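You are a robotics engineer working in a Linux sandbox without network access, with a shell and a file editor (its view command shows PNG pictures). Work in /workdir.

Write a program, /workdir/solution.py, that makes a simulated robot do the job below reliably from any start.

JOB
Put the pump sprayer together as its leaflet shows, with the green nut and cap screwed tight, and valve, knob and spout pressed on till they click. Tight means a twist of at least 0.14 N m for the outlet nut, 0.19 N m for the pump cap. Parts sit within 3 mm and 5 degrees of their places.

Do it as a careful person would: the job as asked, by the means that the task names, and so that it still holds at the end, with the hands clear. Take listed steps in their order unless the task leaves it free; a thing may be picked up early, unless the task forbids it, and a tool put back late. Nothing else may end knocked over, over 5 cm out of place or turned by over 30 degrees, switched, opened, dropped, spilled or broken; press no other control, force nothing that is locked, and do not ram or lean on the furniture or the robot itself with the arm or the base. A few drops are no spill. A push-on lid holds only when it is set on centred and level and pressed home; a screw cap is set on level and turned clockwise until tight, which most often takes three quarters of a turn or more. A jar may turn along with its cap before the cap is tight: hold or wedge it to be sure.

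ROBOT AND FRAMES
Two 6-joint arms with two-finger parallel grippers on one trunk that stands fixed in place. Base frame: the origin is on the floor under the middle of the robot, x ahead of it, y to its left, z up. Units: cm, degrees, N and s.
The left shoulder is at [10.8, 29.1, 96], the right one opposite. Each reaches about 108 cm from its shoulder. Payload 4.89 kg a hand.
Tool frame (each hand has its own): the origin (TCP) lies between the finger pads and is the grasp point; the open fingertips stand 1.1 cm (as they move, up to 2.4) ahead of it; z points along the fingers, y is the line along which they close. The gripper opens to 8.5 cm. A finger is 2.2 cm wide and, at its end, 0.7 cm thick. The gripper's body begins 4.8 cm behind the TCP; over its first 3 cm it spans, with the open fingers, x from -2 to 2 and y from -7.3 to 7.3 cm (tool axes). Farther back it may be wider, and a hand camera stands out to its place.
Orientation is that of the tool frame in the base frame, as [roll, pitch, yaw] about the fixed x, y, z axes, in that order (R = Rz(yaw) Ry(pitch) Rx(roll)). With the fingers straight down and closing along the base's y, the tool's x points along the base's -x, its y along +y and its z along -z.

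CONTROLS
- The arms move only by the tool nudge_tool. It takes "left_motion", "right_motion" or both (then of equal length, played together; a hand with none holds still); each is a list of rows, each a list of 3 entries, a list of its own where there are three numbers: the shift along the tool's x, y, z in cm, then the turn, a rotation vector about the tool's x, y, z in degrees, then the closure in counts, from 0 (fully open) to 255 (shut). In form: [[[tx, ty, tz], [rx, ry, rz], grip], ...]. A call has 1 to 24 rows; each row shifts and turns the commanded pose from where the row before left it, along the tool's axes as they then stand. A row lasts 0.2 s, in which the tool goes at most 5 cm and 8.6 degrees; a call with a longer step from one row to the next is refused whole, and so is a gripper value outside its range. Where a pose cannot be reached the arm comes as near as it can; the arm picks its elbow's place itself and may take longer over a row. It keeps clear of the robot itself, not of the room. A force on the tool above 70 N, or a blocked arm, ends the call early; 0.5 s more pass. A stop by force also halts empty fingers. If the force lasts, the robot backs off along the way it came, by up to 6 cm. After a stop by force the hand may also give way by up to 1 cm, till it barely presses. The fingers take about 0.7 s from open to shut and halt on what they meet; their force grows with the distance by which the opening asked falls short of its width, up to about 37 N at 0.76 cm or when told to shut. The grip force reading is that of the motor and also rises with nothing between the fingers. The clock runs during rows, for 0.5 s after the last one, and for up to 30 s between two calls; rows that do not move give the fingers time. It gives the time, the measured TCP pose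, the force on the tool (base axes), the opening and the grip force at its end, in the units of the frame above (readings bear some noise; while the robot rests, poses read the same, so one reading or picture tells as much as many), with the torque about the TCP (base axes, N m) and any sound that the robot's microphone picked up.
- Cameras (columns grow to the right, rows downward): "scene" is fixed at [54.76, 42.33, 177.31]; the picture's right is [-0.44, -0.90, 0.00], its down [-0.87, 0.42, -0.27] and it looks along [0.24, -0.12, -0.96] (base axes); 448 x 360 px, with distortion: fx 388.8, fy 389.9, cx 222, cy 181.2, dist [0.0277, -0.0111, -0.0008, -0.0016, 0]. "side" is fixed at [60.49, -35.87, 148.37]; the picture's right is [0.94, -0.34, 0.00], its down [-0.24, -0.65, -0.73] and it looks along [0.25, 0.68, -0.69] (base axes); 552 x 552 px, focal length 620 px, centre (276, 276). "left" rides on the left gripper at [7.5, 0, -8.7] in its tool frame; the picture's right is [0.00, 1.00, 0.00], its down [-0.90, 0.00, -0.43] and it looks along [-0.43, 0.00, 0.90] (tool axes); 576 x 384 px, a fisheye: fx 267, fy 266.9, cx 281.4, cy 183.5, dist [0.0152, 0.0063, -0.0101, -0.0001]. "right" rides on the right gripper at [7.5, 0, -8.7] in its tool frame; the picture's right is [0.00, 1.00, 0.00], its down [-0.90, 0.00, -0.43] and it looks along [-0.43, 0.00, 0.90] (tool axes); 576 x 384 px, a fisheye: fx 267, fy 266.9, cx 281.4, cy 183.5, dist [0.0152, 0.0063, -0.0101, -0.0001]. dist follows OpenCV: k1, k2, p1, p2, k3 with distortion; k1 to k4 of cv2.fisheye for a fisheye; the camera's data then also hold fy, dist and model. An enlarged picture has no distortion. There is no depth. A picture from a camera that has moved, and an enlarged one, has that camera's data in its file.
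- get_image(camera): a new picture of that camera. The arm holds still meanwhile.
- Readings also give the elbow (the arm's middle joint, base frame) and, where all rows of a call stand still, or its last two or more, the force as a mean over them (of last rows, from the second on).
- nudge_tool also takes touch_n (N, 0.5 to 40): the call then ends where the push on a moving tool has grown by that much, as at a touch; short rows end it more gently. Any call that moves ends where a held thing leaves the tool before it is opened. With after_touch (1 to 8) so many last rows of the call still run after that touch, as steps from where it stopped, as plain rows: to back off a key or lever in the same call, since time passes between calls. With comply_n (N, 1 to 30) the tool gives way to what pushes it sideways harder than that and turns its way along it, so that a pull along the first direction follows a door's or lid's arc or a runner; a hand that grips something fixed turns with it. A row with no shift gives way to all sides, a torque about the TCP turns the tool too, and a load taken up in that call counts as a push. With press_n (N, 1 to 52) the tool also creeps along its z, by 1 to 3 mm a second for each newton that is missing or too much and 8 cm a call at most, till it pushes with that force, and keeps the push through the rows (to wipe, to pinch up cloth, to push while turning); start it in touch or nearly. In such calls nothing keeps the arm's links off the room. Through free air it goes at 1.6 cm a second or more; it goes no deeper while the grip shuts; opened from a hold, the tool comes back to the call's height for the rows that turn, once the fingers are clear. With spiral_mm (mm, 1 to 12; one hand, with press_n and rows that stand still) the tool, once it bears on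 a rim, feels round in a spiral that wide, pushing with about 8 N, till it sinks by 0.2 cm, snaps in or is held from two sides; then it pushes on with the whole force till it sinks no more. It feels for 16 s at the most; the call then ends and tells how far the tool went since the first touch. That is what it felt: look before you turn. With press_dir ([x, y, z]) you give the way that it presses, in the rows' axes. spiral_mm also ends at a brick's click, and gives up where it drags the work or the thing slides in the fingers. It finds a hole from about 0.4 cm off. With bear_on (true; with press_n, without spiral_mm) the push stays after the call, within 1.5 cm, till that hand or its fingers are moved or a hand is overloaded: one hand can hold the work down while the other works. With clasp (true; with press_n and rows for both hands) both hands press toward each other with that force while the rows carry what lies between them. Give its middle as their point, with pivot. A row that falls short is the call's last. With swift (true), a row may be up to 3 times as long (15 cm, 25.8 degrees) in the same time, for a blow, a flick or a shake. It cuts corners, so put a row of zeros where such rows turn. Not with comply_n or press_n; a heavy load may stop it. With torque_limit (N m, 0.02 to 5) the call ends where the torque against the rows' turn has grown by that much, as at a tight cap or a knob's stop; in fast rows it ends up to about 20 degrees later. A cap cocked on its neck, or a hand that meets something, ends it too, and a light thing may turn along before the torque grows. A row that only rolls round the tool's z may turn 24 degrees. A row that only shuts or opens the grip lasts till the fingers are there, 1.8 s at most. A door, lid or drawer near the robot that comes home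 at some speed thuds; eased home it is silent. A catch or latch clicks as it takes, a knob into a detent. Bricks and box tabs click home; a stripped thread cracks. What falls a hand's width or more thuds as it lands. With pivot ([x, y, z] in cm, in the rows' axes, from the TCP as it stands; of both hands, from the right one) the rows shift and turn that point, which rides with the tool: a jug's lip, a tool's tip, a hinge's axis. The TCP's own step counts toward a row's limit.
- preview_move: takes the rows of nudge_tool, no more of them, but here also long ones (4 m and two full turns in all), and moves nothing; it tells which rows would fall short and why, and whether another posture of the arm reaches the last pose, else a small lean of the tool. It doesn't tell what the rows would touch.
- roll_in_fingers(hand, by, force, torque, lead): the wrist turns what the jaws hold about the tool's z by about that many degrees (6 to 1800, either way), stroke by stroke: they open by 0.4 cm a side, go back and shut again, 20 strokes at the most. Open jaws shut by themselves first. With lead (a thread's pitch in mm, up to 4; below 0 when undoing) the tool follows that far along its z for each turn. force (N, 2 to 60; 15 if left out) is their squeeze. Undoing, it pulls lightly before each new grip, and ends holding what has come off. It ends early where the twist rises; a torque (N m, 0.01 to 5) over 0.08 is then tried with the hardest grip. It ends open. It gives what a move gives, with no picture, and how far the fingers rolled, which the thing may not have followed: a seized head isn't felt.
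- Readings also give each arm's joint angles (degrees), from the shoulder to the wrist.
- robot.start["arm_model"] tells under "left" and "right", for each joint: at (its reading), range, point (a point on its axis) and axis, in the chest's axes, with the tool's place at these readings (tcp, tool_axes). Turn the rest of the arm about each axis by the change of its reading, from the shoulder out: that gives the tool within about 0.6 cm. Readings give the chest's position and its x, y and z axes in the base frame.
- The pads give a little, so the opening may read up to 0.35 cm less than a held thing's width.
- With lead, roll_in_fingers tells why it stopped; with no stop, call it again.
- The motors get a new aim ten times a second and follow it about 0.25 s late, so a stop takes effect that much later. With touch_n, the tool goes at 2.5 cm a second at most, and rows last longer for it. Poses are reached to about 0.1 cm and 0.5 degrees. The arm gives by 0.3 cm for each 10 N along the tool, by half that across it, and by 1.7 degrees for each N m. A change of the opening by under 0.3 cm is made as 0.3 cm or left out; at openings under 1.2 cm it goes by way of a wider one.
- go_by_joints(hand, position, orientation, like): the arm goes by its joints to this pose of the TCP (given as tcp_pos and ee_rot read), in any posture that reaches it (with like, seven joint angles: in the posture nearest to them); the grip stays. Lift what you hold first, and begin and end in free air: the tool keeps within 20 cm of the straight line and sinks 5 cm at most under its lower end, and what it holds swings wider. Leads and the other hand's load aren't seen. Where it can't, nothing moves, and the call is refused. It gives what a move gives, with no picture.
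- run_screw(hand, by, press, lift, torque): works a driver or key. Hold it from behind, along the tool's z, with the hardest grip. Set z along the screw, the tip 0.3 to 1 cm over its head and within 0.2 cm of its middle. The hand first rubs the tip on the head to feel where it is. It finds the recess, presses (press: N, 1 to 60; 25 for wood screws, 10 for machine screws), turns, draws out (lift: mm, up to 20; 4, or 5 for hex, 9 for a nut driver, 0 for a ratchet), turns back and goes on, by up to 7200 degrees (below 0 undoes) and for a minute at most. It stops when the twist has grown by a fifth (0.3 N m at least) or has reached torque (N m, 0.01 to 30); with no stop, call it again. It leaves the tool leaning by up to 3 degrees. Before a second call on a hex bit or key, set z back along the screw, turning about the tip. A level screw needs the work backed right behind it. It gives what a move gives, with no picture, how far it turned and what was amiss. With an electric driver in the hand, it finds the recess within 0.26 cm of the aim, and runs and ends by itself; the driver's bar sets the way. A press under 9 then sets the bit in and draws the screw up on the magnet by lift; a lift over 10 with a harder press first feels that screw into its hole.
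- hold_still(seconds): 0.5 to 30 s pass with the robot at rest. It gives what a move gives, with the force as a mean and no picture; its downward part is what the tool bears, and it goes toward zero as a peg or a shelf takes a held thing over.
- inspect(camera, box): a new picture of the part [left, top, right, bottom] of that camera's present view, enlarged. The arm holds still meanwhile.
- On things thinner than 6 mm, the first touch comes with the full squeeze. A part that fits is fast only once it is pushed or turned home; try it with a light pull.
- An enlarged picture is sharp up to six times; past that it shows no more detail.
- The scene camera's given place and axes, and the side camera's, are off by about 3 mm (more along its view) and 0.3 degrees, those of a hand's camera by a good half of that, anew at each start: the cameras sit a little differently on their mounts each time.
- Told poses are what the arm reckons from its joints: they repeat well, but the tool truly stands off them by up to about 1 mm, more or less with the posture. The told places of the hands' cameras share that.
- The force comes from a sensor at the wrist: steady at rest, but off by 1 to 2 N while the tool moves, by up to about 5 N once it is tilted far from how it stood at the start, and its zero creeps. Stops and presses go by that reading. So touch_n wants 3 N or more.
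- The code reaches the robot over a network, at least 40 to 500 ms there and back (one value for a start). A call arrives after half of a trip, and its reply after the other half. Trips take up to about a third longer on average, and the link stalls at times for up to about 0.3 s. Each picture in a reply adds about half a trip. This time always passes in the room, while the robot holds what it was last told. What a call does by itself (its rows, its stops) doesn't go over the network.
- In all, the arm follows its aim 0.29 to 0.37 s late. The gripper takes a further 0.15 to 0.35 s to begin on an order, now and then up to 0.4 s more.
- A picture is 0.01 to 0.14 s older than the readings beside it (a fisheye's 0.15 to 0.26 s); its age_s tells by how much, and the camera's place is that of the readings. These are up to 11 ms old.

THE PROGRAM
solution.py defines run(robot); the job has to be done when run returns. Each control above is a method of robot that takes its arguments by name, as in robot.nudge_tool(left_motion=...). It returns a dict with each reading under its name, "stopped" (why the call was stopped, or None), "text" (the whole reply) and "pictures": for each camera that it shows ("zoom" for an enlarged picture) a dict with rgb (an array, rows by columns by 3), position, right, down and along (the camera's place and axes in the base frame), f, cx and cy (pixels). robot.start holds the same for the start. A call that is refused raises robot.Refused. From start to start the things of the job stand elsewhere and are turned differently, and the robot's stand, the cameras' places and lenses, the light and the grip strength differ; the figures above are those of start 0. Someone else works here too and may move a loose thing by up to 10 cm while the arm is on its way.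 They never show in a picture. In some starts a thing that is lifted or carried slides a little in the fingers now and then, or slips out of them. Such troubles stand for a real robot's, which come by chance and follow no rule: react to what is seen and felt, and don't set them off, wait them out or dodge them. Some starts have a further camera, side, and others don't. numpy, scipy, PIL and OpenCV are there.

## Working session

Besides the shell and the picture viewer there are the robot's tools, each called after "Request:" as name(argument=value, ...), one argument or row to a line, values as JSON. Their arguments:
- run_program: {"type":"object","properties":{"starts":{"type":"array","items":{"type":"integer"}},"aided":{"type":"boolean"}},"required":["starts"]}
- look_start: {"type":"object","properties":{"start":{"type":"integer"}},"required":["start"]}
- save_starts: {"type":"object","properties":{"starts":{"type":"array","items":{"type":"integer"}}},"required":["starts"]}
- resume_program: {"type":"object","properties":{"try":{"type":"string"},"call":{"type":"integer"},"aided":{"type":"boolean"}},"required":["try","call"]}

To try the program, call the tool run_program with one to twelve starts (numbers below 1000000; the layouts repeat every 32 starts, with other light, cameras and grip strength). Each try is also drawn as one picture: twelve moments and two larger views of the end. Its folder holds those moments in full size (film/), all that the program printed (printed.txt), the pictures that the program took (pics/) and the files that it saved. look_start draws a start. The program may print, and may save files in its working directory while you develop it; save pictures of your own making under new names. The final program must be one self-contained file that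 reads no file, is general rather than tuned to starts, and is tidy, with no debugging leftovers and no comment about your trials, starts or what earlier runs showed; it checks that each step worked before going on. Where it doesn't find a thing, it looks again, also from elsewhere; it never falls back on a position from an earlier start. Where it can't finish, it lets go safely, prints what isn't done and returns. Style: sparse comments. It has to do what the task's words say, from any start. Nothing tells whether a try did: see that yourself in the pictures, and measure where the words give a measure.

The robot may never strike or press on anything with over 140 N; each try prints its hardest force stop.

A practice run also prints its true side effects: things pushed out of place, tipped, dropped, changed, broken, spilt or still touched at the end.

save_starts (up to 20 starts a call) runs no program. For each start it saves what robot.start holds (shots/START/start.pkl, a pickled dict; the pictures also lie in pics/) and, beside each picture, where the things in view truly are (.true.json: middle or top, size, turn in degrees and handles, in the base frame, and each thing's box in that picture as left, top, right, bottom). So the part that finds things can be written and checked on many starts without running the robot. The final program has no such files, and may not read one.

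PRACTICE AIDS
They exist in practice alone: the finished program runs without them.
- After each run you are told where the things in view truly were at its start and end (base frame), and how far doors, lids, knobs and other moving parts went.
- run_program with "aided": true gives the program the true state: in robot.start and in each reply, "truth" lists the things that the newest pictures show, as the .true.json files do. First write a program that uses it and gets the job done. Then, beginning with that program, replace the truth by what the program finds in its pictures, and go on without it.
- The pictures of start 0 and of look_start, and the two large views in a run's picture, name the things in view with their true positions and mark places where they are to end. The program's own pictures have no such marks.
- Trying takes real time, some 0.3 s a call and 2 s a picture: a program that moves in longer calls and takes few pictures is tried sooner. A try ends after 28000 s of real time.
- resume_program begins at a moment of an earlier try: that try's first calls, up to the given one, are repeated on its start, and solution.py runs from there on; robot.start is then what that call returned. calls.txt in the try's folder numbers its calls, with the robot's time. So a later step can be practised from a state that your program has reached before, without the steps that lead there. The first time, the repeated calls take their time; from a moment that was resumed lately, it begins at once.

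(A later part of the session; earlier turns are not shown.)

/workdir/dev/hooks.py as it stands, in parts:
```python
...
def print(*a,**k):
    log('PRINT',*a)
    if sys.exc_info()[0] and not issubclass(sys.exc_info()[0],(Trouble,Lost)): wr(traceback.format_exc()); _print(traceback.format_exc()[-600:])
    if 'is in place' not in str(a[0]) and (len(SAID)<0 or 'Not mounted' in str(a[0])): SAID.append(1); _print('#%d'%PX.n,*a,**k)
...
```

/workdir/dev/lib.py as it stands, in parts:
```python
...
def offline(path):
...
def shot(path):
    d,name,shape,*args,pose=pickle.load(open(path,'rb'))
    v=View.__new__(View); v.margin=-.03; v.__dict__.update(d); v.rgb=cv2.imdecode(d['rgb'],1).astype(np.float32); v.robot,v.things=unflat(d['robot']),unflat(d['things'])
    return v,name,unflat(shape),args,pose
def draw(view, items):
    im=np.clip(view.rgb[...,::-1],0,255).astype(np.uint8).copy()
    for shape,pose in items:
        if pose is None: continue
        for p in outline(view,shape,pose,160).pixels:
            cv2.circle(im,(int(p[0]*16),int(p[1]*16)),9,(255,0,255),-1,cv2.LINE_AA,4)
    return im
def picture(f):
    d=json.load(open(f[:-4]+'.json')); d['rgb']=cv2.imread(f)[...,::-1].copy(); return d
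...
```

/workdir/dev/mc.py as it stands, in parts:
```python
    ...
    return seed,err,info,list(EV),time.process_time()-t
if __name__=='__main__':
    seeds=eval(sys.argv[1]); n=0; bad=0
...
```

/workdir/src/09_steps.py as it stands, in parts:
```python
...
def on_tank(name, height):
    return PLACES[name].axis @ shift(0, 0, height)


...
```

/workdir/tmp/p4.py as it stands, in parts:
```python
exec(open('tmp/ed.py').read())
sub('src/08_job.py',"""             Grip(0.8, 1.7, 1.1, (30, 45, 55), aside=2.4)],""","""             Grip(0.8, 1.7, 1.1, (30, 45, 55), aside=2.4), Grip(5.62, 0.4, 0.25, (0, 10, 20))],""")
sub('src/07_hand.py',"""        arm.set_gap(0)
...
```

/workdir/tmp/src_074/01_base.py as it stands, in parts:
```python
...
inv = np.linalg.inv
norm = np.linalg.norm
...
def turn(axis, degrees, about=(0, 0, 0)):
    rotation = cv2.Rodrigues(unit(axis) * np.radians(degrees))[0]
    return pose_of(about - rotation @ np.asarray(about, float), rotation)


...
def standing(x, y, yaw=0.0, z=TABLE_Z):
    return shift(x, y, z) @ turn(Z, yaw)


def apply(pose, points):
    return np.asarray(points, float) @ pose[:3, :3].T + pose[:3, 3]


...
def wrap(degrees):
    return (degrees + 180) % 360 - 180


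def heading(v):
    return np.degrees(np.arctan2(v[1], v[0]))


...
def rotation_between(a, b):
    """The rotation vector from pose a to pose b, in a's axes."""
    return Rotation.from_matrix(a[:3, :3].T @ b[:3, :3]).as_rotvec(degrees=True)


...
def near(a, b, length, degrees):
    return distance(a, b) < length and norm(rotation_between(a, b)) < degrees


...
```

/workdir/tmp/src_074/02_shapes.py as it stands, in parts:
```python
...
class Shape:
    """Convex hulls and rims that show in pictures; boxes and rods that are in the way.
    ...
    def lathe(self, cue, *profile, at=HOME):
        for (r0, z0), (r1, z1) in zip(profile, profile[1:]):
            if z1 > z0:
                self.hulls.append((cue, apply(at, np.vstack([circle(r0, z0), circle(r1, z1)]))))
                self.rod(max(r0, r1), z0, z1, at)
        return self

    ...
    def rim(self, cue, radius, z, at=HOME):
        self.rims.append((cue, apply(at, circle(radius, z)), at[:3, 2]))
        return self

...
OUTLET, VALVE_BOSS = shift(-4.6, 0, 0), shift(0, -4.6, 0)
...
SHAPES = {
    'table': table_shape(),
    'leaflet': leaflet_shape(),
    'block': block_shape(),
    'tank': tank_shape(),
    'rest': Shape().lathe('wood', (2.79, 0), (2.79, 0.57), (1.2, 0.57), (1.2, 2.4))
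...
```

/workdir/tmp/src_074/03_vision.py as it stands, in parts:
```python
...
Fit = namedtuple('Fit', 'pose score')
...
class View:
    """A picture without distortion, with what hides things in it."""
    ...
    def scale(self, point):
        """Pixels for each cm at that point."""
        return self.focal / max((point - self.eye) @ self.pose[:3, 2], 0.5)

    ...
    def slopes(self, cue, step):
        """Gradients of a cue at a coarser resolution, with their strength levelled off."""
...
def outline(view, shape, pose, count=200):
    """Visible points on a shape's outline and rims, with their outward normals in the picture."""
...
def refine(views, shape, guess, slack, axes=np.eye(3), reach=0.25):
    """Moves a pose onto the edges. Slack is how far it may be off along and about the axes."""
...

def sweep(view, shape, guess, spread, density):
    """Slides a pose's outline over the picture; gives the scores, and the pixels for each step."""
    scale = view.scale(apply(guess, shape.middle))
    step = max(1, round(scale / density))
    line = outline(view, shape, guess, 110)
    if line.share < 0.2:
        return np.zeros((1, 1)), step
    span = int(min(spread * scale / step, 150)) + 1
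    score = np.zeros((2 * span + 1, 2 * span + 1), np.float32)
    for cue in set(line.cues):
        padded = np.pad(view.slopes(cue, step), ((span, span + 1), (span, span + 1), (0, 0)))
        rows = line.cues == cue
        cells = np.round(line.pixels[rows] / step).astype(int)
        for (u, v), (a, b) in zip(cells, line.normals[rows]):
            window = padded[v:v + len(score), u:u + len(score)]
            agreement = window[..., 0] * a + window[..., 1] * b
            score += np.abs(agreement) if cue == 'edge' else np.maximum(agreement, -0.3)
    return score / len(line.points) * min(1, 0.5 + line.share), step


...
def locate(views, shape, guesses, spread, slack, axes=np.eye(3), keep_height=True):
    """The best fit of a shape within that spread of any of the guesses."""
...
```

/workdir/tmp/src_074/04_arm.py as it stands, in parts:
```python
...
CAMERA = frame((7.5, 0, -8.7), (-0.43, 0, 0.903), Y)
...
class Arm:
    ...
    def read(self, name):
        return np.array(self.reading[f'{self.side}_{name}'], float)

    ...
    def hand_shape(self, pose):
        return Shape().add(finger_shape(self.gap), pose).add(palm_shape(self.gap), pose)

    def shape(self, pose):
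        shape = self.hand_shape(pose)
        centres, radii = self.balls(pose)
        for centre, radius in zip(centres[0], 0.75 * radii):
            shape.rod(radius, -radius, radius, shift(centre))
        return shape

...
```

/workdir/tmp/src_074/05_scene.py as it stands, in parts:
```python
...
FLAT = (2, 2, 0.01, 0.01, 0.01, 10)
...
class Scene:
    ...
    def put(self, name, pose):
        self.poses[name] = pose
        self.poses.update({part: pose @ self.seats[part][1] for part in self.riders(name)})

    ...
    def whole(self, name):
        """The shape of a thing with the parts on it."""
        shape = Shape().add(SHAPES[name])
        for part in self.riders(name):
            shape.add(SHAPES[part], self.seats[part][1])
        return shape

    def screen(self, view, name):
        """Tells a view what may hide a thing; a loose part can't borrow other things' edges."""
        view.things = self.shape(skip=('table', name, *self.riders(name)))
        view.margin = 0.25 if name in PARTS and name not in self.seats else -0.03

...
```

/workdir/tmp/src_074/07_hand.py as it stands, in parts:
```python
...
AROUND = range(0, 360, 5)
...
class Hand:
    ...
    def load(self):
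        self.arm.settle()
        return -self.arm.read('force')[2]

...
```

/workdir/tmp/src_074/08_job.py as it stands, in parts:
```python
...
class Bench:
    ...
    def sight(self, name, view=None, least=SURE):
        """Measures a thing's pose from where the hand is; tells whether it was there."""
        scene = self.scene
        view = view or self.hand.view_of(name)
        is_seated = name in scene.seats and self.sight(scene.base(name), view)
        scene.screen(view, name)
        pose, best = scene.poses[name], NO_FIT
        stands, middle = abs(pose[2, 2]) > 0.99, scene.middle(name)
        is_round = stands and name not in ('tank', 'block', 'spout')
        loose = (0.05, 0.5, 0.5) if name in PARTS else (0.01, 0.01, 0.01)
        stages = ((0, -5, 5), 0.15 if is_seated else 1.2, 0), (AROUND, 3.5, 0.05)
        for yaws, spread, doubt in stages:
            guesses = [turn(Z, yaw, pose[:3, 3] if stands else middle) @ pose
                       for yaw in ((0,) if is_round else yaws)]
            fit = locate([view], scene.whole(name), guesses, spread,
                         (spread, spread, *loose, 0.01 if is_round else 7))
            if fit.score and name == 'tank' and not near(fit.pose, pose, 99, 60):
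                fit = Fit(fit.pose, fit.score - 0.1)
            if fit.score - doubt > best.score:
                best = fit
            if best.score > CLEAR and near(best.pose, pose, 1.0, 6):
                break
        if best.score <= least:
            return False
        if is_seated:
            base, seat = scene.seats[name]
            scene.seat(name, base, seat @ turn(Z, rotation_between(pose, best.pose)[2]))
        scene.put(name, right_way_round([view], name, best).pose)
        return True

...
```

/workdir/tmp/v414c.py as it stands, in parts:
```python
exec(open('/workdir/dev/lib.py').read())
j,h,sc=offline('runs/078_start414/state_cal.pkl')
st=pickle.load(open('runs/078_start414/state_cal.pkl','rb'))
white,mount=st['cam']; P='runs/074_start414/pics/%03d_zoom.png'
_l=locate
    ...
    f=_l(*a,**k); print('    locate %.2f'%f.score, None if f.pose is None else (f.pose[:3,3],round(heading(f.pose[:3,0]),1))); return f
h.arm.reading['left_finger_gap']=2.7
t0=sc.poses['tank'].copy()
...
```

```bash
cd /workdir && grep -n "tank" src/02_shapes.py; sed -n '/^def tank_shape/,/^def /p' src/02_shapes.py; sed -n '/^class Shape/,/def gap/p' src/02_shapes.py; sed -n '/^def match/,/^def best_of/p' src/03_vision.py; sed -n '/^def right_way_round/,/^def /p' src/*.py; sed -n '/def search/,/def examine/p' src/05_scene.py; ls runs/*/v*_tank.pkl | wc -l
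```

```text
138:def tank_shape():
184:    'tank': tank_shape(),
def tank_shape():
    shape = Shape().lathe('light', (5.9, 0), (6.2, 0.3), (6.2, 9.3), (5.6, 10.4))
    shape.rim('edge', 5.6, 10.4)
    shape.lathe('light', (2.05, 10.4), (2.05, 13.0)).rim('light', 2.05, 13.0)
    shape.rim('dark', 1.6, 12.9)
    for boss in (OUTLET, VALVE_BOSS):
        shape.lathe('light', (0.9, 10.4), (0.9, 12.0), at=boss).rim('light', 0.9, 12.0, boss)
        shape.rim('dark', 0.5, 11.9, boss)
    bends = np.array([(5.5, 0, 8.1), (9.4, 0, 8.1), (11.0, 0, 6.6), (11.0, 0, 3.7), (9.4, 0, 2.2),
                      (5.5, 0, 2.2)])
    for a, b in zip(bends, bends[1:]):
        shape.lathe('light', (1.15, -0.4), (1.15, norm(b - a) + 0.4), at=frame(a, b - a, Y))
    return shape


def block_shape():
class Shape:
    """Convex hulls and rims that show in pictures; boxes and rods that are in the way.

    Each hull and rim has a cue: a colour, 'dark' or 'light' against its
    surroundings, or 'edge' for any contrast.
    """

    def __init__(self):
        self.hulls, self.rims, self.solids, self.members = [], [], [], []

    def lathe(self, cue, *profile, at=HOME):
        for (r0, z0), (r1, z1) in zip(profile, profile[1:]):
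            if z1 > z0:
                self.hulls.append((cue, apply(at, np.vstack([circle(r0, z0), circle(r1, z1)]))))
                self.rod(max(r0, r1), z0, z1, at)
        return self

    def rod(self, radius, z0, z1, at=HOME):
        half = np.array([radius, radius, (z1 - z0) / 2])
        self.solids.append((True, at @ shift(0, 0, (z0 + z1) / 2), half))
        return self

    def box(self, cue, xs, ys, zs, at=HOME):
        corners = np.array(list(itertools.product(xs, ys, zs)), float)
        if cue:
            self.hulls.append((cue, apply(at, corners)))
        self.solids.append((False, at @ shift(corners.mean(0)), np.ptp(corners, axis=0) / 2))
        return self

    def rim(self, cue, radius, z, at=HOME):
        self.rims.append((cue, apply(at, circle(radius, z)), at[:3, 2]))
        return self

    def add(self, other, at=HOME):
        self.members.append((other, at))
        self.hulls += [(cue, apply(at, points)) for cue, points in other.hulls]
        self.rims += [(cue, apply(at, points), at[:3, :3] @ up) for cue, points, up in other.rims]
        self.solids += [(is_rod, at @ pose, half) for is_rod, pose, half in other.solids]
        return self

    @property
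    def corners(self):
        return np.vstack([points for _, points in self.hulls])

    @property
    def middle(self):
        corners = self.corners
        return (corners.min(0) + corners.max(0)) / 2

    @property
    def extent(self):
        return norm(self.corners - self.middle, axis=1).max()

    def lowest(self, pose):
        return apply(pose, self.corners)[:, 2].min()

    def coloured(self, cue):
        """The corners of the hulls with that cue, or else all corners."""
        return np.vstack([points for own, points in self.hulls if own == cue] or [self.corners])

    def skin(self, spacing):
        """Points all over the solids."""
        points = []
        for is_rod, pose, half in self.solids:
            lines = [np.linspace(-h, h, int(np.ceil(2 * h / spacing)) + 1) for h in half]
            grid = np.array(list(itertools.product(*lines)))
            grid = grid[(np.abs(grid) > half - 1e-6).any(1)]
            if is_rod:
                grid[:, :2] = unit(grid[:, :2]) * np.abs(grid[:, :2]).max(1, keepdims=True)
            points.append(apply(pose, grid))
        return np.vstack(points)

    def gap(self, points):
def match(views, shape, guess, spread, keep_height=True, detail=30):
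    """The best score that a pose gets within that spread, and the pose moved there."""
    middle, density = apply(guess, shape.middle), detail / np.clip(shape.extent, 2.7, 20)
    sweeps = [(view, *sweep(view, shape, guess, spread, density)) for view in views]
    if len(views) == 1:
        view, score, step = sweeps[0]
        cell = np.array(np.unravel_index(score.argmax(), score.shape)[::-1]) - len(score) // 2
        pixel = view.project(middle) + cell * step
        if keep_height:
            moved = view.on_plane(pixel, middle[2])
        else:
            moved = view.eye + view.ray(pixel) * view.focal / view.scale(middle)
        return score.max(), shift(moved - middle) @ guess
    span = int(spread * density) + 1
    steps = np.arange(-span, span + 1) / density
    rises = [0] if keep_height else steps[steps > min(TABLE_Z - shape.lowest(guess), 0) - 0.3]
    moves, total = np.stack(np.meshgrid(steps, steps, rises), -1).reshape(-1, 3), 0
    for view, score, step in sweeps:
        cells = (view.project(middle + moves) - view.project(middle)) / step + len(score) // 2
        total += np.maximum(map_coordinates(score, cells.T[::-1], order=1), 0.2) / len(views)
    return total.max(), shift(moves[total.argmax()]) @ guess


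def all_round(view, shape, pose):
    """A factor that is low where only one side of an outline shows, as any edge would fit that."""
    normals = outline(view, shape, pose, 60).normals
    return 1 - 0.4 * ramp(norm(normals.sum(0)) / max(len(normals), 1), 0.45, 0.8)


def contrast(view, pose, radius):
    """How much the colours differ across a circle about a pose's z, if that faces the camera."""
    inner, outer = (apply(pose, circle(radius + side, 0)) for side in (-0.18, 0.18))
    seen = view.shows(inner) & view.shows(outer)
    if seen.mean() < 0.3 or angle(pose[:3, 2], view.eye - pose[:3, 3]) > 72:
        return 0.0
    inner, outer = np.log(view.sample(view.project(np.array([inner[seen], outer[seen]]))) + 10)
    return np.median(np.abs(inner - outer).max(-1))


def right_way_round(views, name, fit):
    """The cap has the same outline either way: its ends are told by the hole and the mouth."""
    def evidence(pose):
        return sum(contrast(view, pose @ shift(0, 0, 3.1), 0.65)
                   + contrast(view, pose @ turn(X, 180), 2.17) for view in views)

    if name != 'cap' or not fit.score:
        return fit
    flipped = fit.pose @ turn(X, 180, SHAPES[name].middle)
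    return Fit(flipped, fit.score) if evidence(flipped) > evidence(fit.pose) + 0.15 else fit


def best_of(fits):
def right_way_round(views, name, fit):
    """The cap has the same outline either way: its ends are told by the hole and the mouth."""
    def evidence(pose):
        return sum(contrast(view, pose @ shift(0, 0, 3.1), 0.65)
                   + contrast(view, pose @ turn(X, 180), 2.17) for view in views)

    if name != 'cap' or not fit.score:
        return fit
    flipped = fit.pose @ turn(X, 180, SHAPES[name].middle)
    return Fit(flipped, fit.score) if evidence(flipped) > evidence(fit.pose) + 0.15 else fit


def best_of(fits):
    def search(self, view, name, any_way=False):
        """The best fit of a thing anywhere on the table; a part may also have fallen or lean."""
        self.screen(view, name)
        shape, patch = self.whole(name), SHAPES[name].coloured(BLOB_CUES.get(name))
        anchor = (patch.min(0) + patch.max(0)) / 2
        size = norm(patch - anchor, axis=1).max()
        if name in BLOB_CUES:
            spots = self.blobs(view, name, min(0.7, 0.3 * size ** 2))
            spread = 0.7 + (1.3 if name == 'tube' else 0.65) * size
        else:
            spots = [(point + 2 * Z, 0) for point in self.table_points(2 * size, size)]
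            spread = 1.25 * size

        def at(poses, point, top):
            anchors = [apply(pose, anchor) for pose in poses]
            return [shift(view.on_plane(view.project(point), own[2] + top) - own) @ pose
                    for pose, own in zip(poses, anchors)]

        best, leads = NO_FIT, []
        for has_fallen in {False, any_way}:
            poses = stances(name, 15, has_fallen)
            rough = [(locate([view], shape, at(poses, *spot), spread, FLAT), spot)
                     for spot in spots if poses]
            leads += rough
            for fit, (_, top) in sorted(rough, key=lambda item: -item[0].score)[:3]:
                if fit.score > 0.3:
                    guesses = at(stances(name, 5, has_fallen), apply(fit.pose, anchor), top)
                    fit = locate([view], shape, guesses, 0.6 * size, FLAT)
                    best = best_of([best, self.judge(name, fit, 0.03 * has_fallen)])
        if not any_way or name not in PARTS:
            return best
        for _, spot in sorted(leads, key=lambda item: -item[0].score)[:2]:
            if best.score < SURE or best.score < CLEAR and self.spacing(name, best.pose) < 0.8:
                fit = locate_freely([view], shape, at(tumbles(name), *spot), spread)
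                best = best_of([best, self.judge(name, fit, 0.04, must_lean=True)])
        return best

    def examine(self, views, name, point):
3276
```

```bash
cd /workdir && cat > tmp/marks.py <<'E'
exec(open('/workdir/dev/lib.py').read())
T=SHAPES['tank']
def marks_shape(handle=True,walls=False):
    s=Shape()
    for boss in (OUTLET,VALVE_BOSS):
        s.lathe('light',(0.9,10.4),(0.9,12.0),at=boss).rim('light',0.9,12.0,boss).rim('dark',0.5,11.9,boss)
    return s
def evid(view,shape,pose,yaws,step):
    out=[]
    for yaw in yaws:
        p=pose@turn(Z,yaw)
        line=outline(view,shape,p,300)
        own=norm(line.points[:,:2],axis=1)
        keep=(own>6.4)|((own>2.9)&(line.points[:,2]>10.6))
        tot=0
        for cue in set(line.cues[keep]):
            rows=keep&(line.cues==cue); c=np.round(line.pixels[rows]/step).astype(int)
            sl=view.slopes(cue,step); c=np.minimum(c,np.array(sl.shape[1::-1])-1)
            a=(sl[c[:,1],c[:,0]]*line.normals[rows]).sum(1)
            tot+=(np.abs(a) if cue=='edge' else np.maximum(a,-.3)).sum()
        out.append((tot/(keep.sum()+10),keep.sum()))
    return np.array(out)
if __name__=='__main__':
  j,h,sc=offline('runs/078_start414/state_cal.pkl')
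  st=pickle.load(open('runs/078_start414/state_cal.pkl','rb'))
  white,mount=st['cam']; P='runs/074_start414/pics/%03d_zoom.png'
  h.arm.reading['left_finger_gap']=2.7
  rng=np.random.default_rng(0)
  for k in (58,61,65,70):
    pose=standing(78.13,32.39,-35.8,72); sc.put('tank',pose)
    view=View(picture(P%k),white,mount); view.robot=h.arm.hand_shape(view.told@inv(CAMERA))
    sc.seats.pop('tube',None); sc.put('tube',pose@on_tank('tube',1.2)); sc.screen(view,'tank')
    if k==58:
        print([round(locate([view],T,[standing(78.09+rng.normal()*.05,32.28+rng.normal()*.05,-35.07+y+rng.normal()*.2,72) for y in (0,-5,5)],1.2,(1.2,1.2,.01,.01,.01,7)).score,2) for _ in range(30)])
    for step in (3,5):
        t=time.time(); yaws=np.arange(0,360,4); e=evid(view,T,pose,yaws,step)
        far=np.abs(wrap(yaws))>15
        print(k,step,view.scale(pose[:3,3]+10*Z).round(),'right',e[0],'wrong',e[far][e[far,0].argmax()],yaws[far][e[far,0].argmax()],'t %.2f'%(time.time()-t))
E
python3 tmp/marks.py; sed -n 100,112p src/03_vision.py
```

```text
[np.float64(0.64), np.float64(0.74), np.float64(0.74), np.float64(0.73), np.float64(0.64), np.float64(0.74), np.float64(0.74), np.float64(0.73), np.float64(0.73), np.float64(0.74), np.float64(0.47), np.float64(0.45), np.float64(0.73), np.float64(0.74), np.float64(0.45), np.float64(0.74), np.float64(0.73), np.float64(0.45), np.float64(0.73), np.float64(0.75), np.float64(0.45), np.float64(0.75), np.float64(0.73), np.float64(0.45), np.float64(0.73), np.float64(0.73), np.float64(0.64), np.float64(0.61), np.float64(0.74), np.float64(0.47)]
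58 3 30.0 right [ 0.44 37.  ] wrong [ 0.3 44. ] 88 t 0.73
58 5 30.0 right [ 0.44 37.  ] wrong [ 0.36 44.  ] 88 t 0.70
61 3 29.0 right [ 0.45 50.  ] wrong [ 0.2 69. ] 92 t 0.58
61 5 29.0 right [ 0.49 50.  ] wrong [ 0.22 69.  ] 92 t 0.64
65 3 31.0 right [ 0.47 54.  ] wrong [ 0.18 63.  ] 92 t 0.64
65 5 31.0 right [ 0.49 54.  ] wrong [ 0.23 63.  ] 92 t 0.65
70 3 30.0 right [ 0.55 44.  ] wrong [ 0.24 64.  ] 92 t 0.62
70 5 30.0 right [ 0.54 44.  ] wrong [ 0.27 64.  ] 92 t 0.62
            small = cv2.GaussianBlur(self.rgb, (0, 0), 0.4 * step)[::step, ::step]
            image = cue_map(cue, np.ascontiguousarray(small))
            slope = np.stack([np.gradient(image, axis=1), np.gradient(image, axis=0)], -1)
            strength = norm(slope, axis=-1)
            slope = np.take_along_axis(slope, strength.argmax(-1)[..., None, None], 2)[:, :, 0]
            self.cache[cue, step] = -slope / (strength.max(-1, keepdims=True) + 0.07)
        return self.cache[cue, step]


def outline(view, shape, pose, count=200):
    """Visible points on a shape's outline and rims, with their outward normals in the picture."""
    if shape.members:
        return joint_outline(view, shape.members, pose, count)
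```

```bash
cd /workdir && cat > tmp/marks2.py <<'E'
__name__='x'
exec(open('/workdir/tmp/marks.py').read())
import random
fs=sorted(glob.glob('runs/0[5-7]*/v*_tank.pkl')); random.seed(1); random.shuffle(fs)
part=int(sys.argv[1]); t0=time.time(); nb=nr=0
for f in fs[part::2]:
    if time.time()-t0>75: break
    try: v,name,shape,args,pose=shot(f)
    except Exception as e: continue
    if pose is None: continue
    bare=len(shape.members)<=1
    if not bare and nr>nb*.7: continue
    nb+=bare; nr+=not bare
    step=max(1,round(v.scale(pose[:3,3]+10*Z)/9)); yaws=np.arange(0,360,5); e=evid(v,shape,pose,yaws,step); far=np.abs(wrap(yaws))>15
    print(f,len(shape.members),'%.2f %d %.2f %d'%(e[0,0],e[0,1],e[far,0].max(),yaws[far][e[far,0].argmax()]),flush=True)
E
for i in 0 1; do OMP_NUM_THREADS=1 python3 tmp/marks2.py $i > tmp/mk$i.txt 2>&1 & done; wait; cat tmp/mk?.txt | awk '{print $3-$5, $0}' | sort -n > tmp/mk.txt; wc -l tmp/mk.txt; head -25 tmp/mk.txt; awk '{if($3<=1) a[int($4*10)]++; else b[int($4*10)]++} END{for(k=0;k<10;k++) print k/10,a[k],b[k]}' tmp/mk.txt
```

```text
125 tmp/mk.txt
-0.1 runs/062_start331/v0047_09_tank.pkl 1 0.36 34 0.46 90
-0.06 runs/050_start125/v0106_24_tank.pkl 1 0.11 20 0.17 85
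-0.02 runs/056_start146/v0111_28_tank.pkl 1 0.42 31 0.44 90
-0.01 runs/050_start112/v0048_09_tank.pkl 1 0.43 37 0.44 90
0 runs/050_start108/v0060_15_tank.pkl 1 0.10 13 0.10 60
0.02 runs/050_start115/v0046_09_tank.pkl 1 0.14 14 0.12 340
0.02 runs/050_start122/v0046_09_tank.pkl 1 0.14 19 0.12 75
0.03 runs/050_start125/v0109_26_tank.pkl 1 0.51 43 0.48 90
0.03 runs/056_start134/v0795_75_tank.pkl 8 0.20 130 0.17 340
0.07 runs/070_start410/v0047_09_tank.pkl 1 0.17 20 0.10 160
0.07 runs/078_start414/v0049_09_tank.pkl 1 0.45 37 0.38 90
0.09 runs/062_start330/v0051_09_tank.pkl 1 0.48 38 0.39 90
0.09 runs/079_start414/v0047_01_tank.pkl 1 0.47 36 0.38 90
0.13 runs/056_start146/v0045_09_tank.pkl 1 0.60 31 0.47 90
0.15 runs/056_start134/v0108_20_tank.pkl 1 0.39 61 0.24 90
0.16 runs/050_start108/v0063_17_tank.pkl 1 0.28 38 0.12 90
0.22 runs/050_start117/v0105_28_tank.pkl 1 0.41 60 0.19 90
0.24 runs/050_start117/v0052_13_tank.pkl 1 0.37 28 0.13 270
0.25 runs/056_start134/v0064_14_tank.pkl 1 0.60 42 0.35 90
0.26 runs/056_start135/v0066_14_tank.pkl 1 0.59 42 0.33 90
0.26 runs/056_start148/v0036_08_tank.pkl 1 0.68 46 0.42 90
0.27 runs/050_start122/v0036_08_tank.pkl 1 0.67 50 0.40 90
0.27 runs/056_start146/v0052_13_tank.pkl 1 0.40 25 0.13 270
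0.28 runs/056_start137/v0046_09_tank.pkl 1 0.55 50 0.27 90
0.28 runs/070_start410/v0036_08_tank.pkl 1 0.67 49 0.39 90
0  
0.1 5 
0.2 1 1
0.3 3 
0.4 7 1
0.5 5 2
0.6 44 13
0.7 8 35
0.8  
0.9  
```

```bash
cd /workdir && python3 - <<'E'
p='src/03_vision.py'; s=open(p).read()
old='''            agreement = window[..., 0] * a + window[..., 1] * b
            score += np.abs(agreement) if cue == 'edge' else np.maximum(agreement, -0.3)
'''
assert old in s
s=s.replace(old,'''            score += credit(cue, window[..., 0] * a + window[..., 1] * b)
''')
s=s.replace('''def sweep(view''','''def credit(cue, agreement):
    return np.abs(agreement) if cue == 'edge' else np.maximum(agreement, -0.3)


def sweep(view''')
s=s.replace('''def best_of(fits):''','''def right_turn(view, shape, fit):
    """The tank has much the same outline at any turn: that is told by its bosses and handle."""
    def evidence(pose):
        line, total = outline(view, shape, pose, 300), 0.0
        radii = norm(line.points[:, :2], axis=1)
        marks = (radii > 6.4) | (radii > 2.9) & (line.points[:, 2] > 10.6)
        for cue in set(line.cues[marks]):
            rows = marks & (line.cues == cue)
            u, v = np.minimum(line.pixels[rows] / step + 0.5, (view.size - 1) / step).astype(int).T
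            total += credit(cue, (view.slopes(cue, step)[v, u] * line.normals[rows]).sum(1)).sum()
        return total / (marks.sum() + 10)

    step = max(1, round(view.scale(apply(fit.pose, 10 * Z)) / 9))
    if evidence(fit.pose) > 0.5:
        return fit
    turned = max((fit.pose @ turn(Z, yaw) for yaw in range(0, 360, 5)), key=evidence)
    if evidence(turned) < max(evidence(fit.pose), 0.2) + 0.2:
        return fit
    return Fit(refine([view], shape, turned, FLAT).pose, fit.score)


def best_of(fits):''')
open(p,'w').write(s)
p='src/08_job.py'; s=open(p).read()
old='''        stages = ((0, -5, 5), 0.15 if is_seated else 1.2, 0), (AROUND, 3.5, 0.05)
'''
assert old in s
s=s.replace(old,'''        spreads = (0.15,) if is_seated else (1.2, 0.3)
        stages = *(((0, -5, 5), spread, 0) for spread in spreads), (AROUND, 3.5, 0.05)
''')
old='''        if is_seated:
            base, seat = scene.seats[name]
'''
assert old in s
s=s.replace(old,'''        if name == 'tank':
            best = right_turn(view, scene.whole(name), best)
'''+old)
open(p,'w').write(s)
E
grep -n "^FLAT" src/*.py; python3 dev/lint.py 100 v | tail -5
cat > tmp/marks3.py <<'E'
exec(open('/workdir/dev/lib.py').read())
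import random
part=int(sys.argv[1])
if part==0:
  j,h,sc=offline('runs/078_start414/state_cal.pkl')
  st=pickle.load(open('runs/078_start414/state_cal.pkl','rb'))
  white,mount=st['cam']; P='runs/074_start414/pics/%03d_zoom.png'
  h.arm.reading['left_finger_gap']=2.7; rng=np.random.default_rng(0)
  for k,yaw,n in ((58,-35.07,16),(61,175.6,1),(65,175.6,1),(70,175.6,1),(61,54,1),(65,54,1)):
    out=[]
    for _ in range(n):
      pose=standing(78.09+rng.normal()*.05,32.28+rng.normal()*.05,yaw+rng.normal()*.2,72); sc.put('tank',pose)
      view=View(picture(P%k),white,mount); view.robot=h.arm.hand_shape(view.told@inv(CAMERA))
      sc.seats.pop('tube',None); sc.put('tube',pose@on_tank('tube',1.2))
      ok=j.sight('tank',view); p=sc.poses['tank']; out.append((ok,*p[:2,3].round(2).tolist(),round(float(heading(p[:3,0])),1)))
    print(k,yaw,out,flush=True)
fs=sorted(glob.glob('runs/0[4-7]*/v*_tank.pkl')); random.seed(2); random.shuffle(fs)
t0=time.time(); n=flip=m=rec=0
for f in fs[part::2]:
    if time.time()-t0>(50 if part else 35): break
    try: v,name,shape,args,pose=shot(f)
    except Exception as e: continue
    if pose is None: continue
    fit=Fit(pose,1); g=right_turn(v,shape,fit); n+=1
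    if g is not fit: flip+=1; print('FLIP',f,rotation_between(pose,g.pose),g.pose[:3,3]-pose[:3,3])
    if len(shape.members)<=1 and n%5==0:
        g=right_turn(v,shape,Fit(pose@turn(Z,random.uniform(20,340)),1)); m+=1; rec+=near(g.pose,pose,.15,1.5)
print(n,flip,m,rec)
E
for i in 0 1; do OMP_NUM_THREADS=1 python3 tmp/marks3.py $i > tmp/mk$i.txt 2>&1 & done; wait; cat tmp/mk?.txt
```

```text
src/05_scene.py:15:FLAT = (2, 2, 0.01, 0.01, 0.01, 10)
0 long lines of 2407
58 -35.07 [(True, 78.11, 32.4, -35.8), (True, 78.11, 32.4, -35.8), (True, 78.11, 32.4, -35.8), (True, 78.11, 32.4, -35.8), (True, 78.11, 32.4, -35.7), (True, 78.11, 32.4, -35.8), (True, 78.11, 32.4, -35.8), (True, 78.11, 32.4, -35.9), (True, 78.11, 32.4, -35.9), (True, 78.11, 32.4, -35.8), (True, 78.11, 32.4, -35.8), (True, 78.11, 32.4, -35.8), (True, 78.11, 32.4, -35.8), (True, 78.11, 32.4, -35.8), (True, 78.11, 32.4, -35.9), (True, 78.11, 32.4, -35.8)]
61 175.6 [(True, 78.15, 32.39, 176.3)]
65 175.6 [(True, 78.16, 32.39, -177.2)]
70 175.6 [(True, 78.14, 32.38, 175.3)]
61 54 [(True, 78.15, 32.39, 54.2)]
65 54 [(True, 78.16, 32.39, 54.3)]
FLIP runs/047_start21/v0395_62_tank.pkl [ 0.    0.   -8.78] [ 0.05 -0.02  0.  ]
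224 1 12 7
FLIP runs/047_start17/v0451_70_tank.pkl [  0.    -0.   -13.53] [0.06 0.02 0.  ]
FLIP runs/056_start134/v0795_75_tank.pkl [ 0.   -0.   -8.75] [ 0. -0. -0.]
FLIP runs/040_start40/v0380_94_tank.pkl [  -0.     -0.   -170.18] [-0. -0. -0.]
276 3 12 8
```

```bash
cd /workdir && sed -i 's/fit.pose @ turn(Z, yaw) for yaw in range(0, 360, 5)), key=evidence/fit.pose @ turn(Z, yaw) for yaw in range(0, 360, 3)), key=evidence/; s/10 \* Z)) \/ 9))/10 * Z)) \/ 7))/' src/03_vision.py && cat > tmp/marks4.py <<'E'
exec(open('/workdir/dev/lib.py').read())
ims=[]
for f in 'runs/047_start21/v0395_62_tank.pkl runs/047_start17/v0451_70_tank.pkl runs/056_start134/v0795_75_tank.pkl runs/040_start40/v0380_94_tank.pkl'.split():
    v,name,shape,args,pose=shot(f); g=right_turn(v,shape,Fit(pose,1)); print(f,rotation_between(pose,g.pose))
    ims.append(np.vstack([cv2.resize(draw(v,[(shape,p)]),(420,420),interpolation=cv2.INTER_AREA) for p in (pose,g.pose)]))
cv2.imwrite('tmp/flips.png',np.hstack(ims))
E
(OMP_NUM_THREADS=1 python3 tmp/marks4.py; sed -i 's/(58,-35.07,16)/(58,-35.07,2)/; s/(50 if part else 35)/(40 if part else 15)/' tmp/marks3.py; OMP_NUM_THREADS=1 python3 tmp/marks3.py 0) > tmp/mk0.txt 2>&1 &
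cd /workdir; OMP_NUM_THREADS=1 python3 tmp/marks3.py 1 > tmp/mk1.txt 2>&1; wait; cat tmp/mk?.txt
```

```text
runs/047_start21/v0395_62_tank.pkl [ 0.    0.   -8.77]
runs/047_start17/v0451_70_tank.pkl [  0.    -0.   -13.53]
runs/056_start134/v0795_75_tank.pkl [ 0.   -0.   -8.75]
runs/040_start40/v0380_94_tank.pkl [  -0.     -0.   -170.19]
58 -35.07 [(True, 78.11, 32.4, -35.8), (True, 78.11, 32.4, -35.8)]
61 175.6 [(True, 78.15, 32.39, 176.3)]
65 175.6 [(True, 78.16, 32.39, 170.3)]
70 175.6 [(True, 78.14, 32.38, 175.3)]
61 54 [(True, 78.15, 32.39, 54.2)]
65 54 [(True, 78.16, 32.39, 54.2)]
FLIP runs/047_start21/v0395_62_tank.pkl [ 0.    0.   -8.77] [ 0.05 -0.02  0.  ]
59 1 5 4
FLIP runs/047_start17/v0451_70_tank.pkl [  0.    -0.   -13.53] [0.06 0.02 0.  ]
FLIP runs/050_start122/v0504_86_tank.pkl [  0.     0.   -12.65] [-0.    0.01  0.  ]
FLIP runs/056_start134/v0795_75_tank.pkl [ 0.   -0.   -8.75] [ 0. -0. -0.]
FLIP runs/040_start40/v0380_94_tank.pkl [  -0.     -0.   -170.19] [-0. -0. -0.]
193 4 9 8
```

View /workdir/tmp/flips.png

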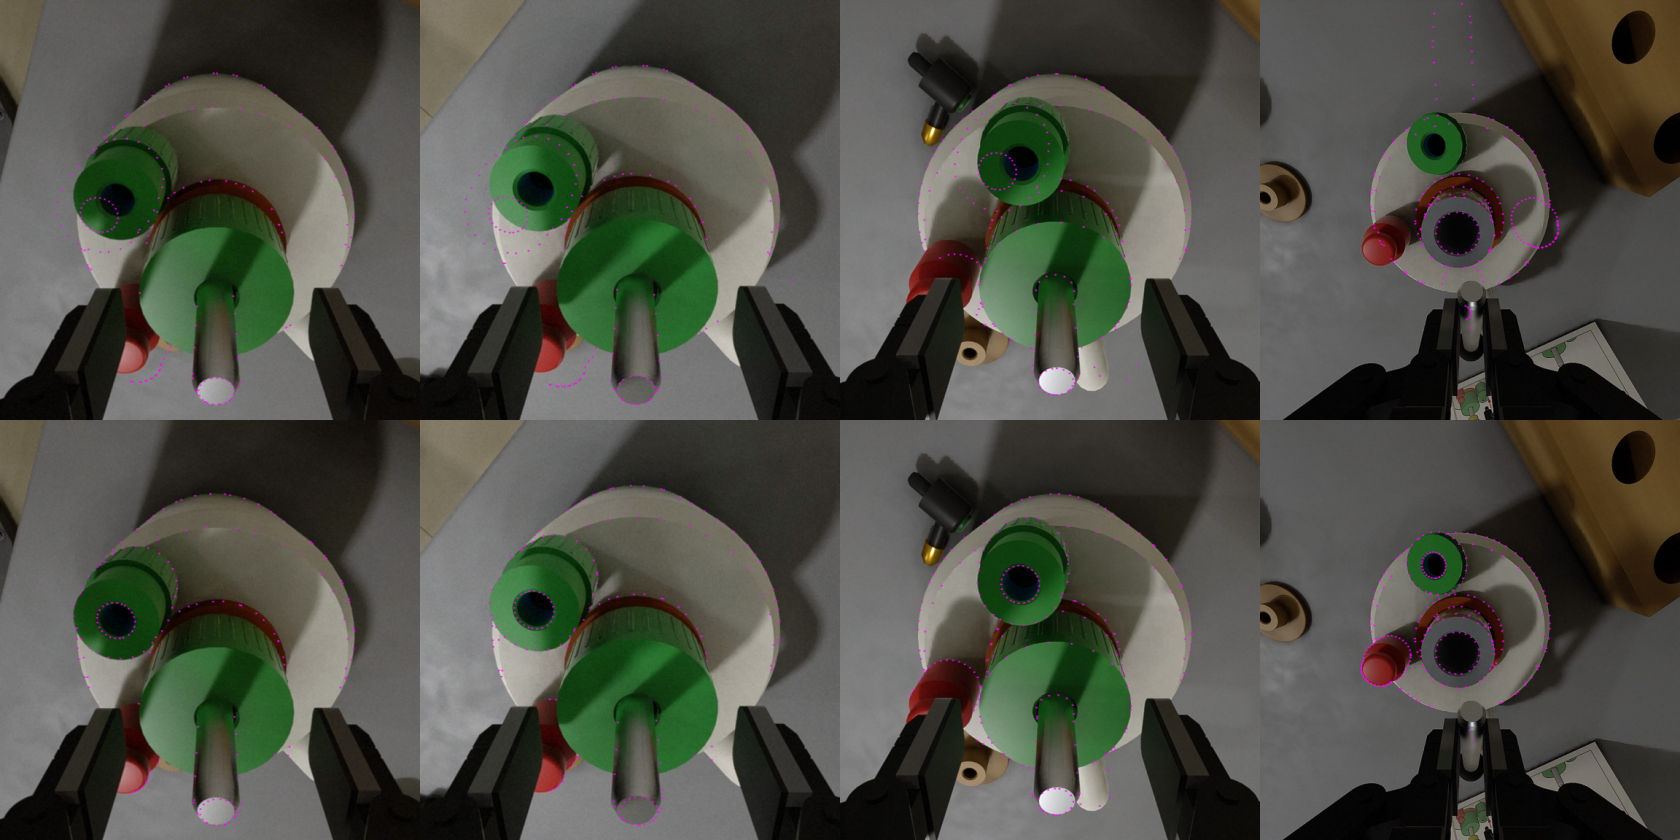

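```bash
cd /workdir && cp src/03_vision.py tmp/03_keep.py && sed -i 's/^    if evidence(turned) < max/    print("ev %.2f %.2f"%(evidence(fit.pose),evidence(turned)),round(heading(turned[:3,0])))\n&/' src/03_vision.py && sed -i 's/(40 if part else 15)/(25 if part else 0)/' tmp/marks3.py && (OMP_NUM_THREADS=1 python3 tmp/marks3.py 0 > tmp/mk0.txt 2>&1 & OMP_NUM_THREADS=1 python3 tmp/marks3.py 1 > tmp/mk1.txt 2>&1; wait); cp tmp/03_keep.py src/03_vision.py; cat tmp/mk0.txt; cat tmp/mk1.txt | tr '\n' ';'
```

```text
ev 0.03 0.46 -35
ev 0.46 0.46 -36
58 -35.07 [(True, 78.11, 32.4, -35.8), (True, 78.11, 32.4, -35.8)]
ev 0.04 0.31 -34
61 175.6 [(True, 78.15, 32.39, 176.3)]
ev 0.04 0.27 -37
65 175.6 [(True, 78.16, 32.39, 170.3)]
ev -0.01 0.31 -35
70 175.6 [(True, 78.14, 32.38, 175.3)]
ev 0.15 0.32 -36
61 54 [(True, 78.15, 32.39, 54.2)]
ev 0.02 0.26 -36
65 54 [(True, 78.16, 32.39, 54.2)]
0 0 0 0
ev 0.12 0.68 -87;ev 0.20 0.40 -16;ev 0.01 0.53 -39;ev 0.17 0.68 -7;FLIP runs/047_start17/v0451_70_tank.pkl [  0.    -0.   -13.53] [0.06 0.02 0.  ];ev 0.16 0.77 -89;FLIP runs/050_start122/v0504_86_tank.pkl [  0.     0.   -12.65] [-0.    0.01  0.  ];ev 0.26 0.26 82;ev 0.47 0.47 -87;ev 0.50 0.50 -1;ev 0.49 0.49 -84;ev 0.50 0.50 -17;44 2 2 2;
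```

```bash
cd /workdir && sed -i 's/max(evidence(fit.pose), 0.2) + 0.2/max(evidence(fit.pose), 0.05) + 0.2/' src/03_vision.py && sed -i 's/(25 if part else 0)/(40 if part else 22)/; s/random.seed(2)/random.seed(5)/' tmp/marks3.py && (OMP_NUM_THREADS=1 python3 tmp/marks3.py 0 > tmp/mk0.txt 2>&1 & OMP_NUM_THREADS=1 python3 tmp/marks3.py 1 > tmp/mk1.txt 2>&1; wait); cat tmp/mk0.txt tmp/mk1.txt; ./build.sh; python3 dev/lint.py 100 v | tail -3; python3 -c "import solution"; grep -n "open(\|pickle\|truth" solution.py; sed -n '/^def right_turn/,/^def best_of/p' solution.py
```

```text
58 -35.07 [(True, 78.11, 32.4, -35.8), (True, 78.11, 32.4, -35.8)]
61 175.6 [(True, 78.15, 32.39, -34.7)]
65 175.6 [(True, 78.16, 32.39, -36.2)]
70 175.6 [(True, 78.14, 32.38, -35.8)]
61 54 [(True, 78.15, 32.39, 54.2)]
65 54 [(True, 78.16, 32.39, -35.3)]
FLIP runs/056_start137/v0525_98_tank.pkl [-0.   -0.   -3.65] [-0.01  0.    0.  ]
FLIP runs/040_start40/v0417_09_tank.pkl [  0.     0.   -64.27] [ 0. -0. -0.]
104 2 4 4
FLIP runs/040_start40/v0359_85_tank.pkl [  -0.     -0.   -172.53] [-0. -0.  0.]
FLIP runs/049_start30/v0423_67_tank.pkl [ 0.   -0.   -8.73] [-0.  0. -0.]
182 2 7 6
2407 solution.py
0 long lines of 2407
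def right_turn(view, shape, fit):
    """The tank has much the same outline at any turn: that is told by its bosses and handle."""
    def evidence(pose):
        line, total = outline(view, shape, pose, 300), 0.0
        radii = norm(line.points[:, :2], axis=1)
        marks = (radii > 6.4) | (radii > 2.9) & (line.points[:, 2] > 10.6)
        for cue in set(line.cues[marks]):
            rows = marks & (line.cues == cue)
            u, v = np.minimum(line.pixels[rows] / step + 0.5, (view.size - 1) / step).astype(int).T
            total += credit(cue, (view.slopes(cue, step)[v, u] * line.normals[rows]).sum(1)).sum()
        return total / (marks.sum() + 10)

    step = max(1, round(view.scale(apply(fit.pose, 10 * Z)) / 7))
    if evidence(fit.pose) > 0.5:
        return fit
    turned = max((fit.pose @ turn(Z, yaw) for yaw in range(0, 360, 3)), key=evidence)
    if evidence(turned) < max(evidence(fit.pose), 0.05) + 0.2:
        return fit
    return Fit(refine([view], shape, turned, FLAT).pose, fit.score)


def best_of(fits):
```

```bash
cd /workdir && sed -i "s#for f in '.*'.split#for f in 'runs/056_start137/v0525_98_tank.pkl runs/040_start40/v0417_09_tank.pkl runs/040_start40/v0359_85_tank.pkl runs/049_start30/v0423_67_tank.pkl'.split#" tmp/marks4.py && python3 tmp/marks4.py && cp solution.py tmp/solution_080.py && rm -rf tmp/src_080 && cp -r src tmp/src_080
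```

```text
runs/056_start137/v0525_98_tank.pkl [-0.   -0.   -3.65]
runs/040_start40/v0417_09_tank.pkl [  0.     0.   -64.27]
runs/040_start40/v0359_85_tank.pkl [  -0.     -0.   -172.53]
runs/049_start30/v0423_67_tank.pkl [ 0.   -0.   -8.73]
```

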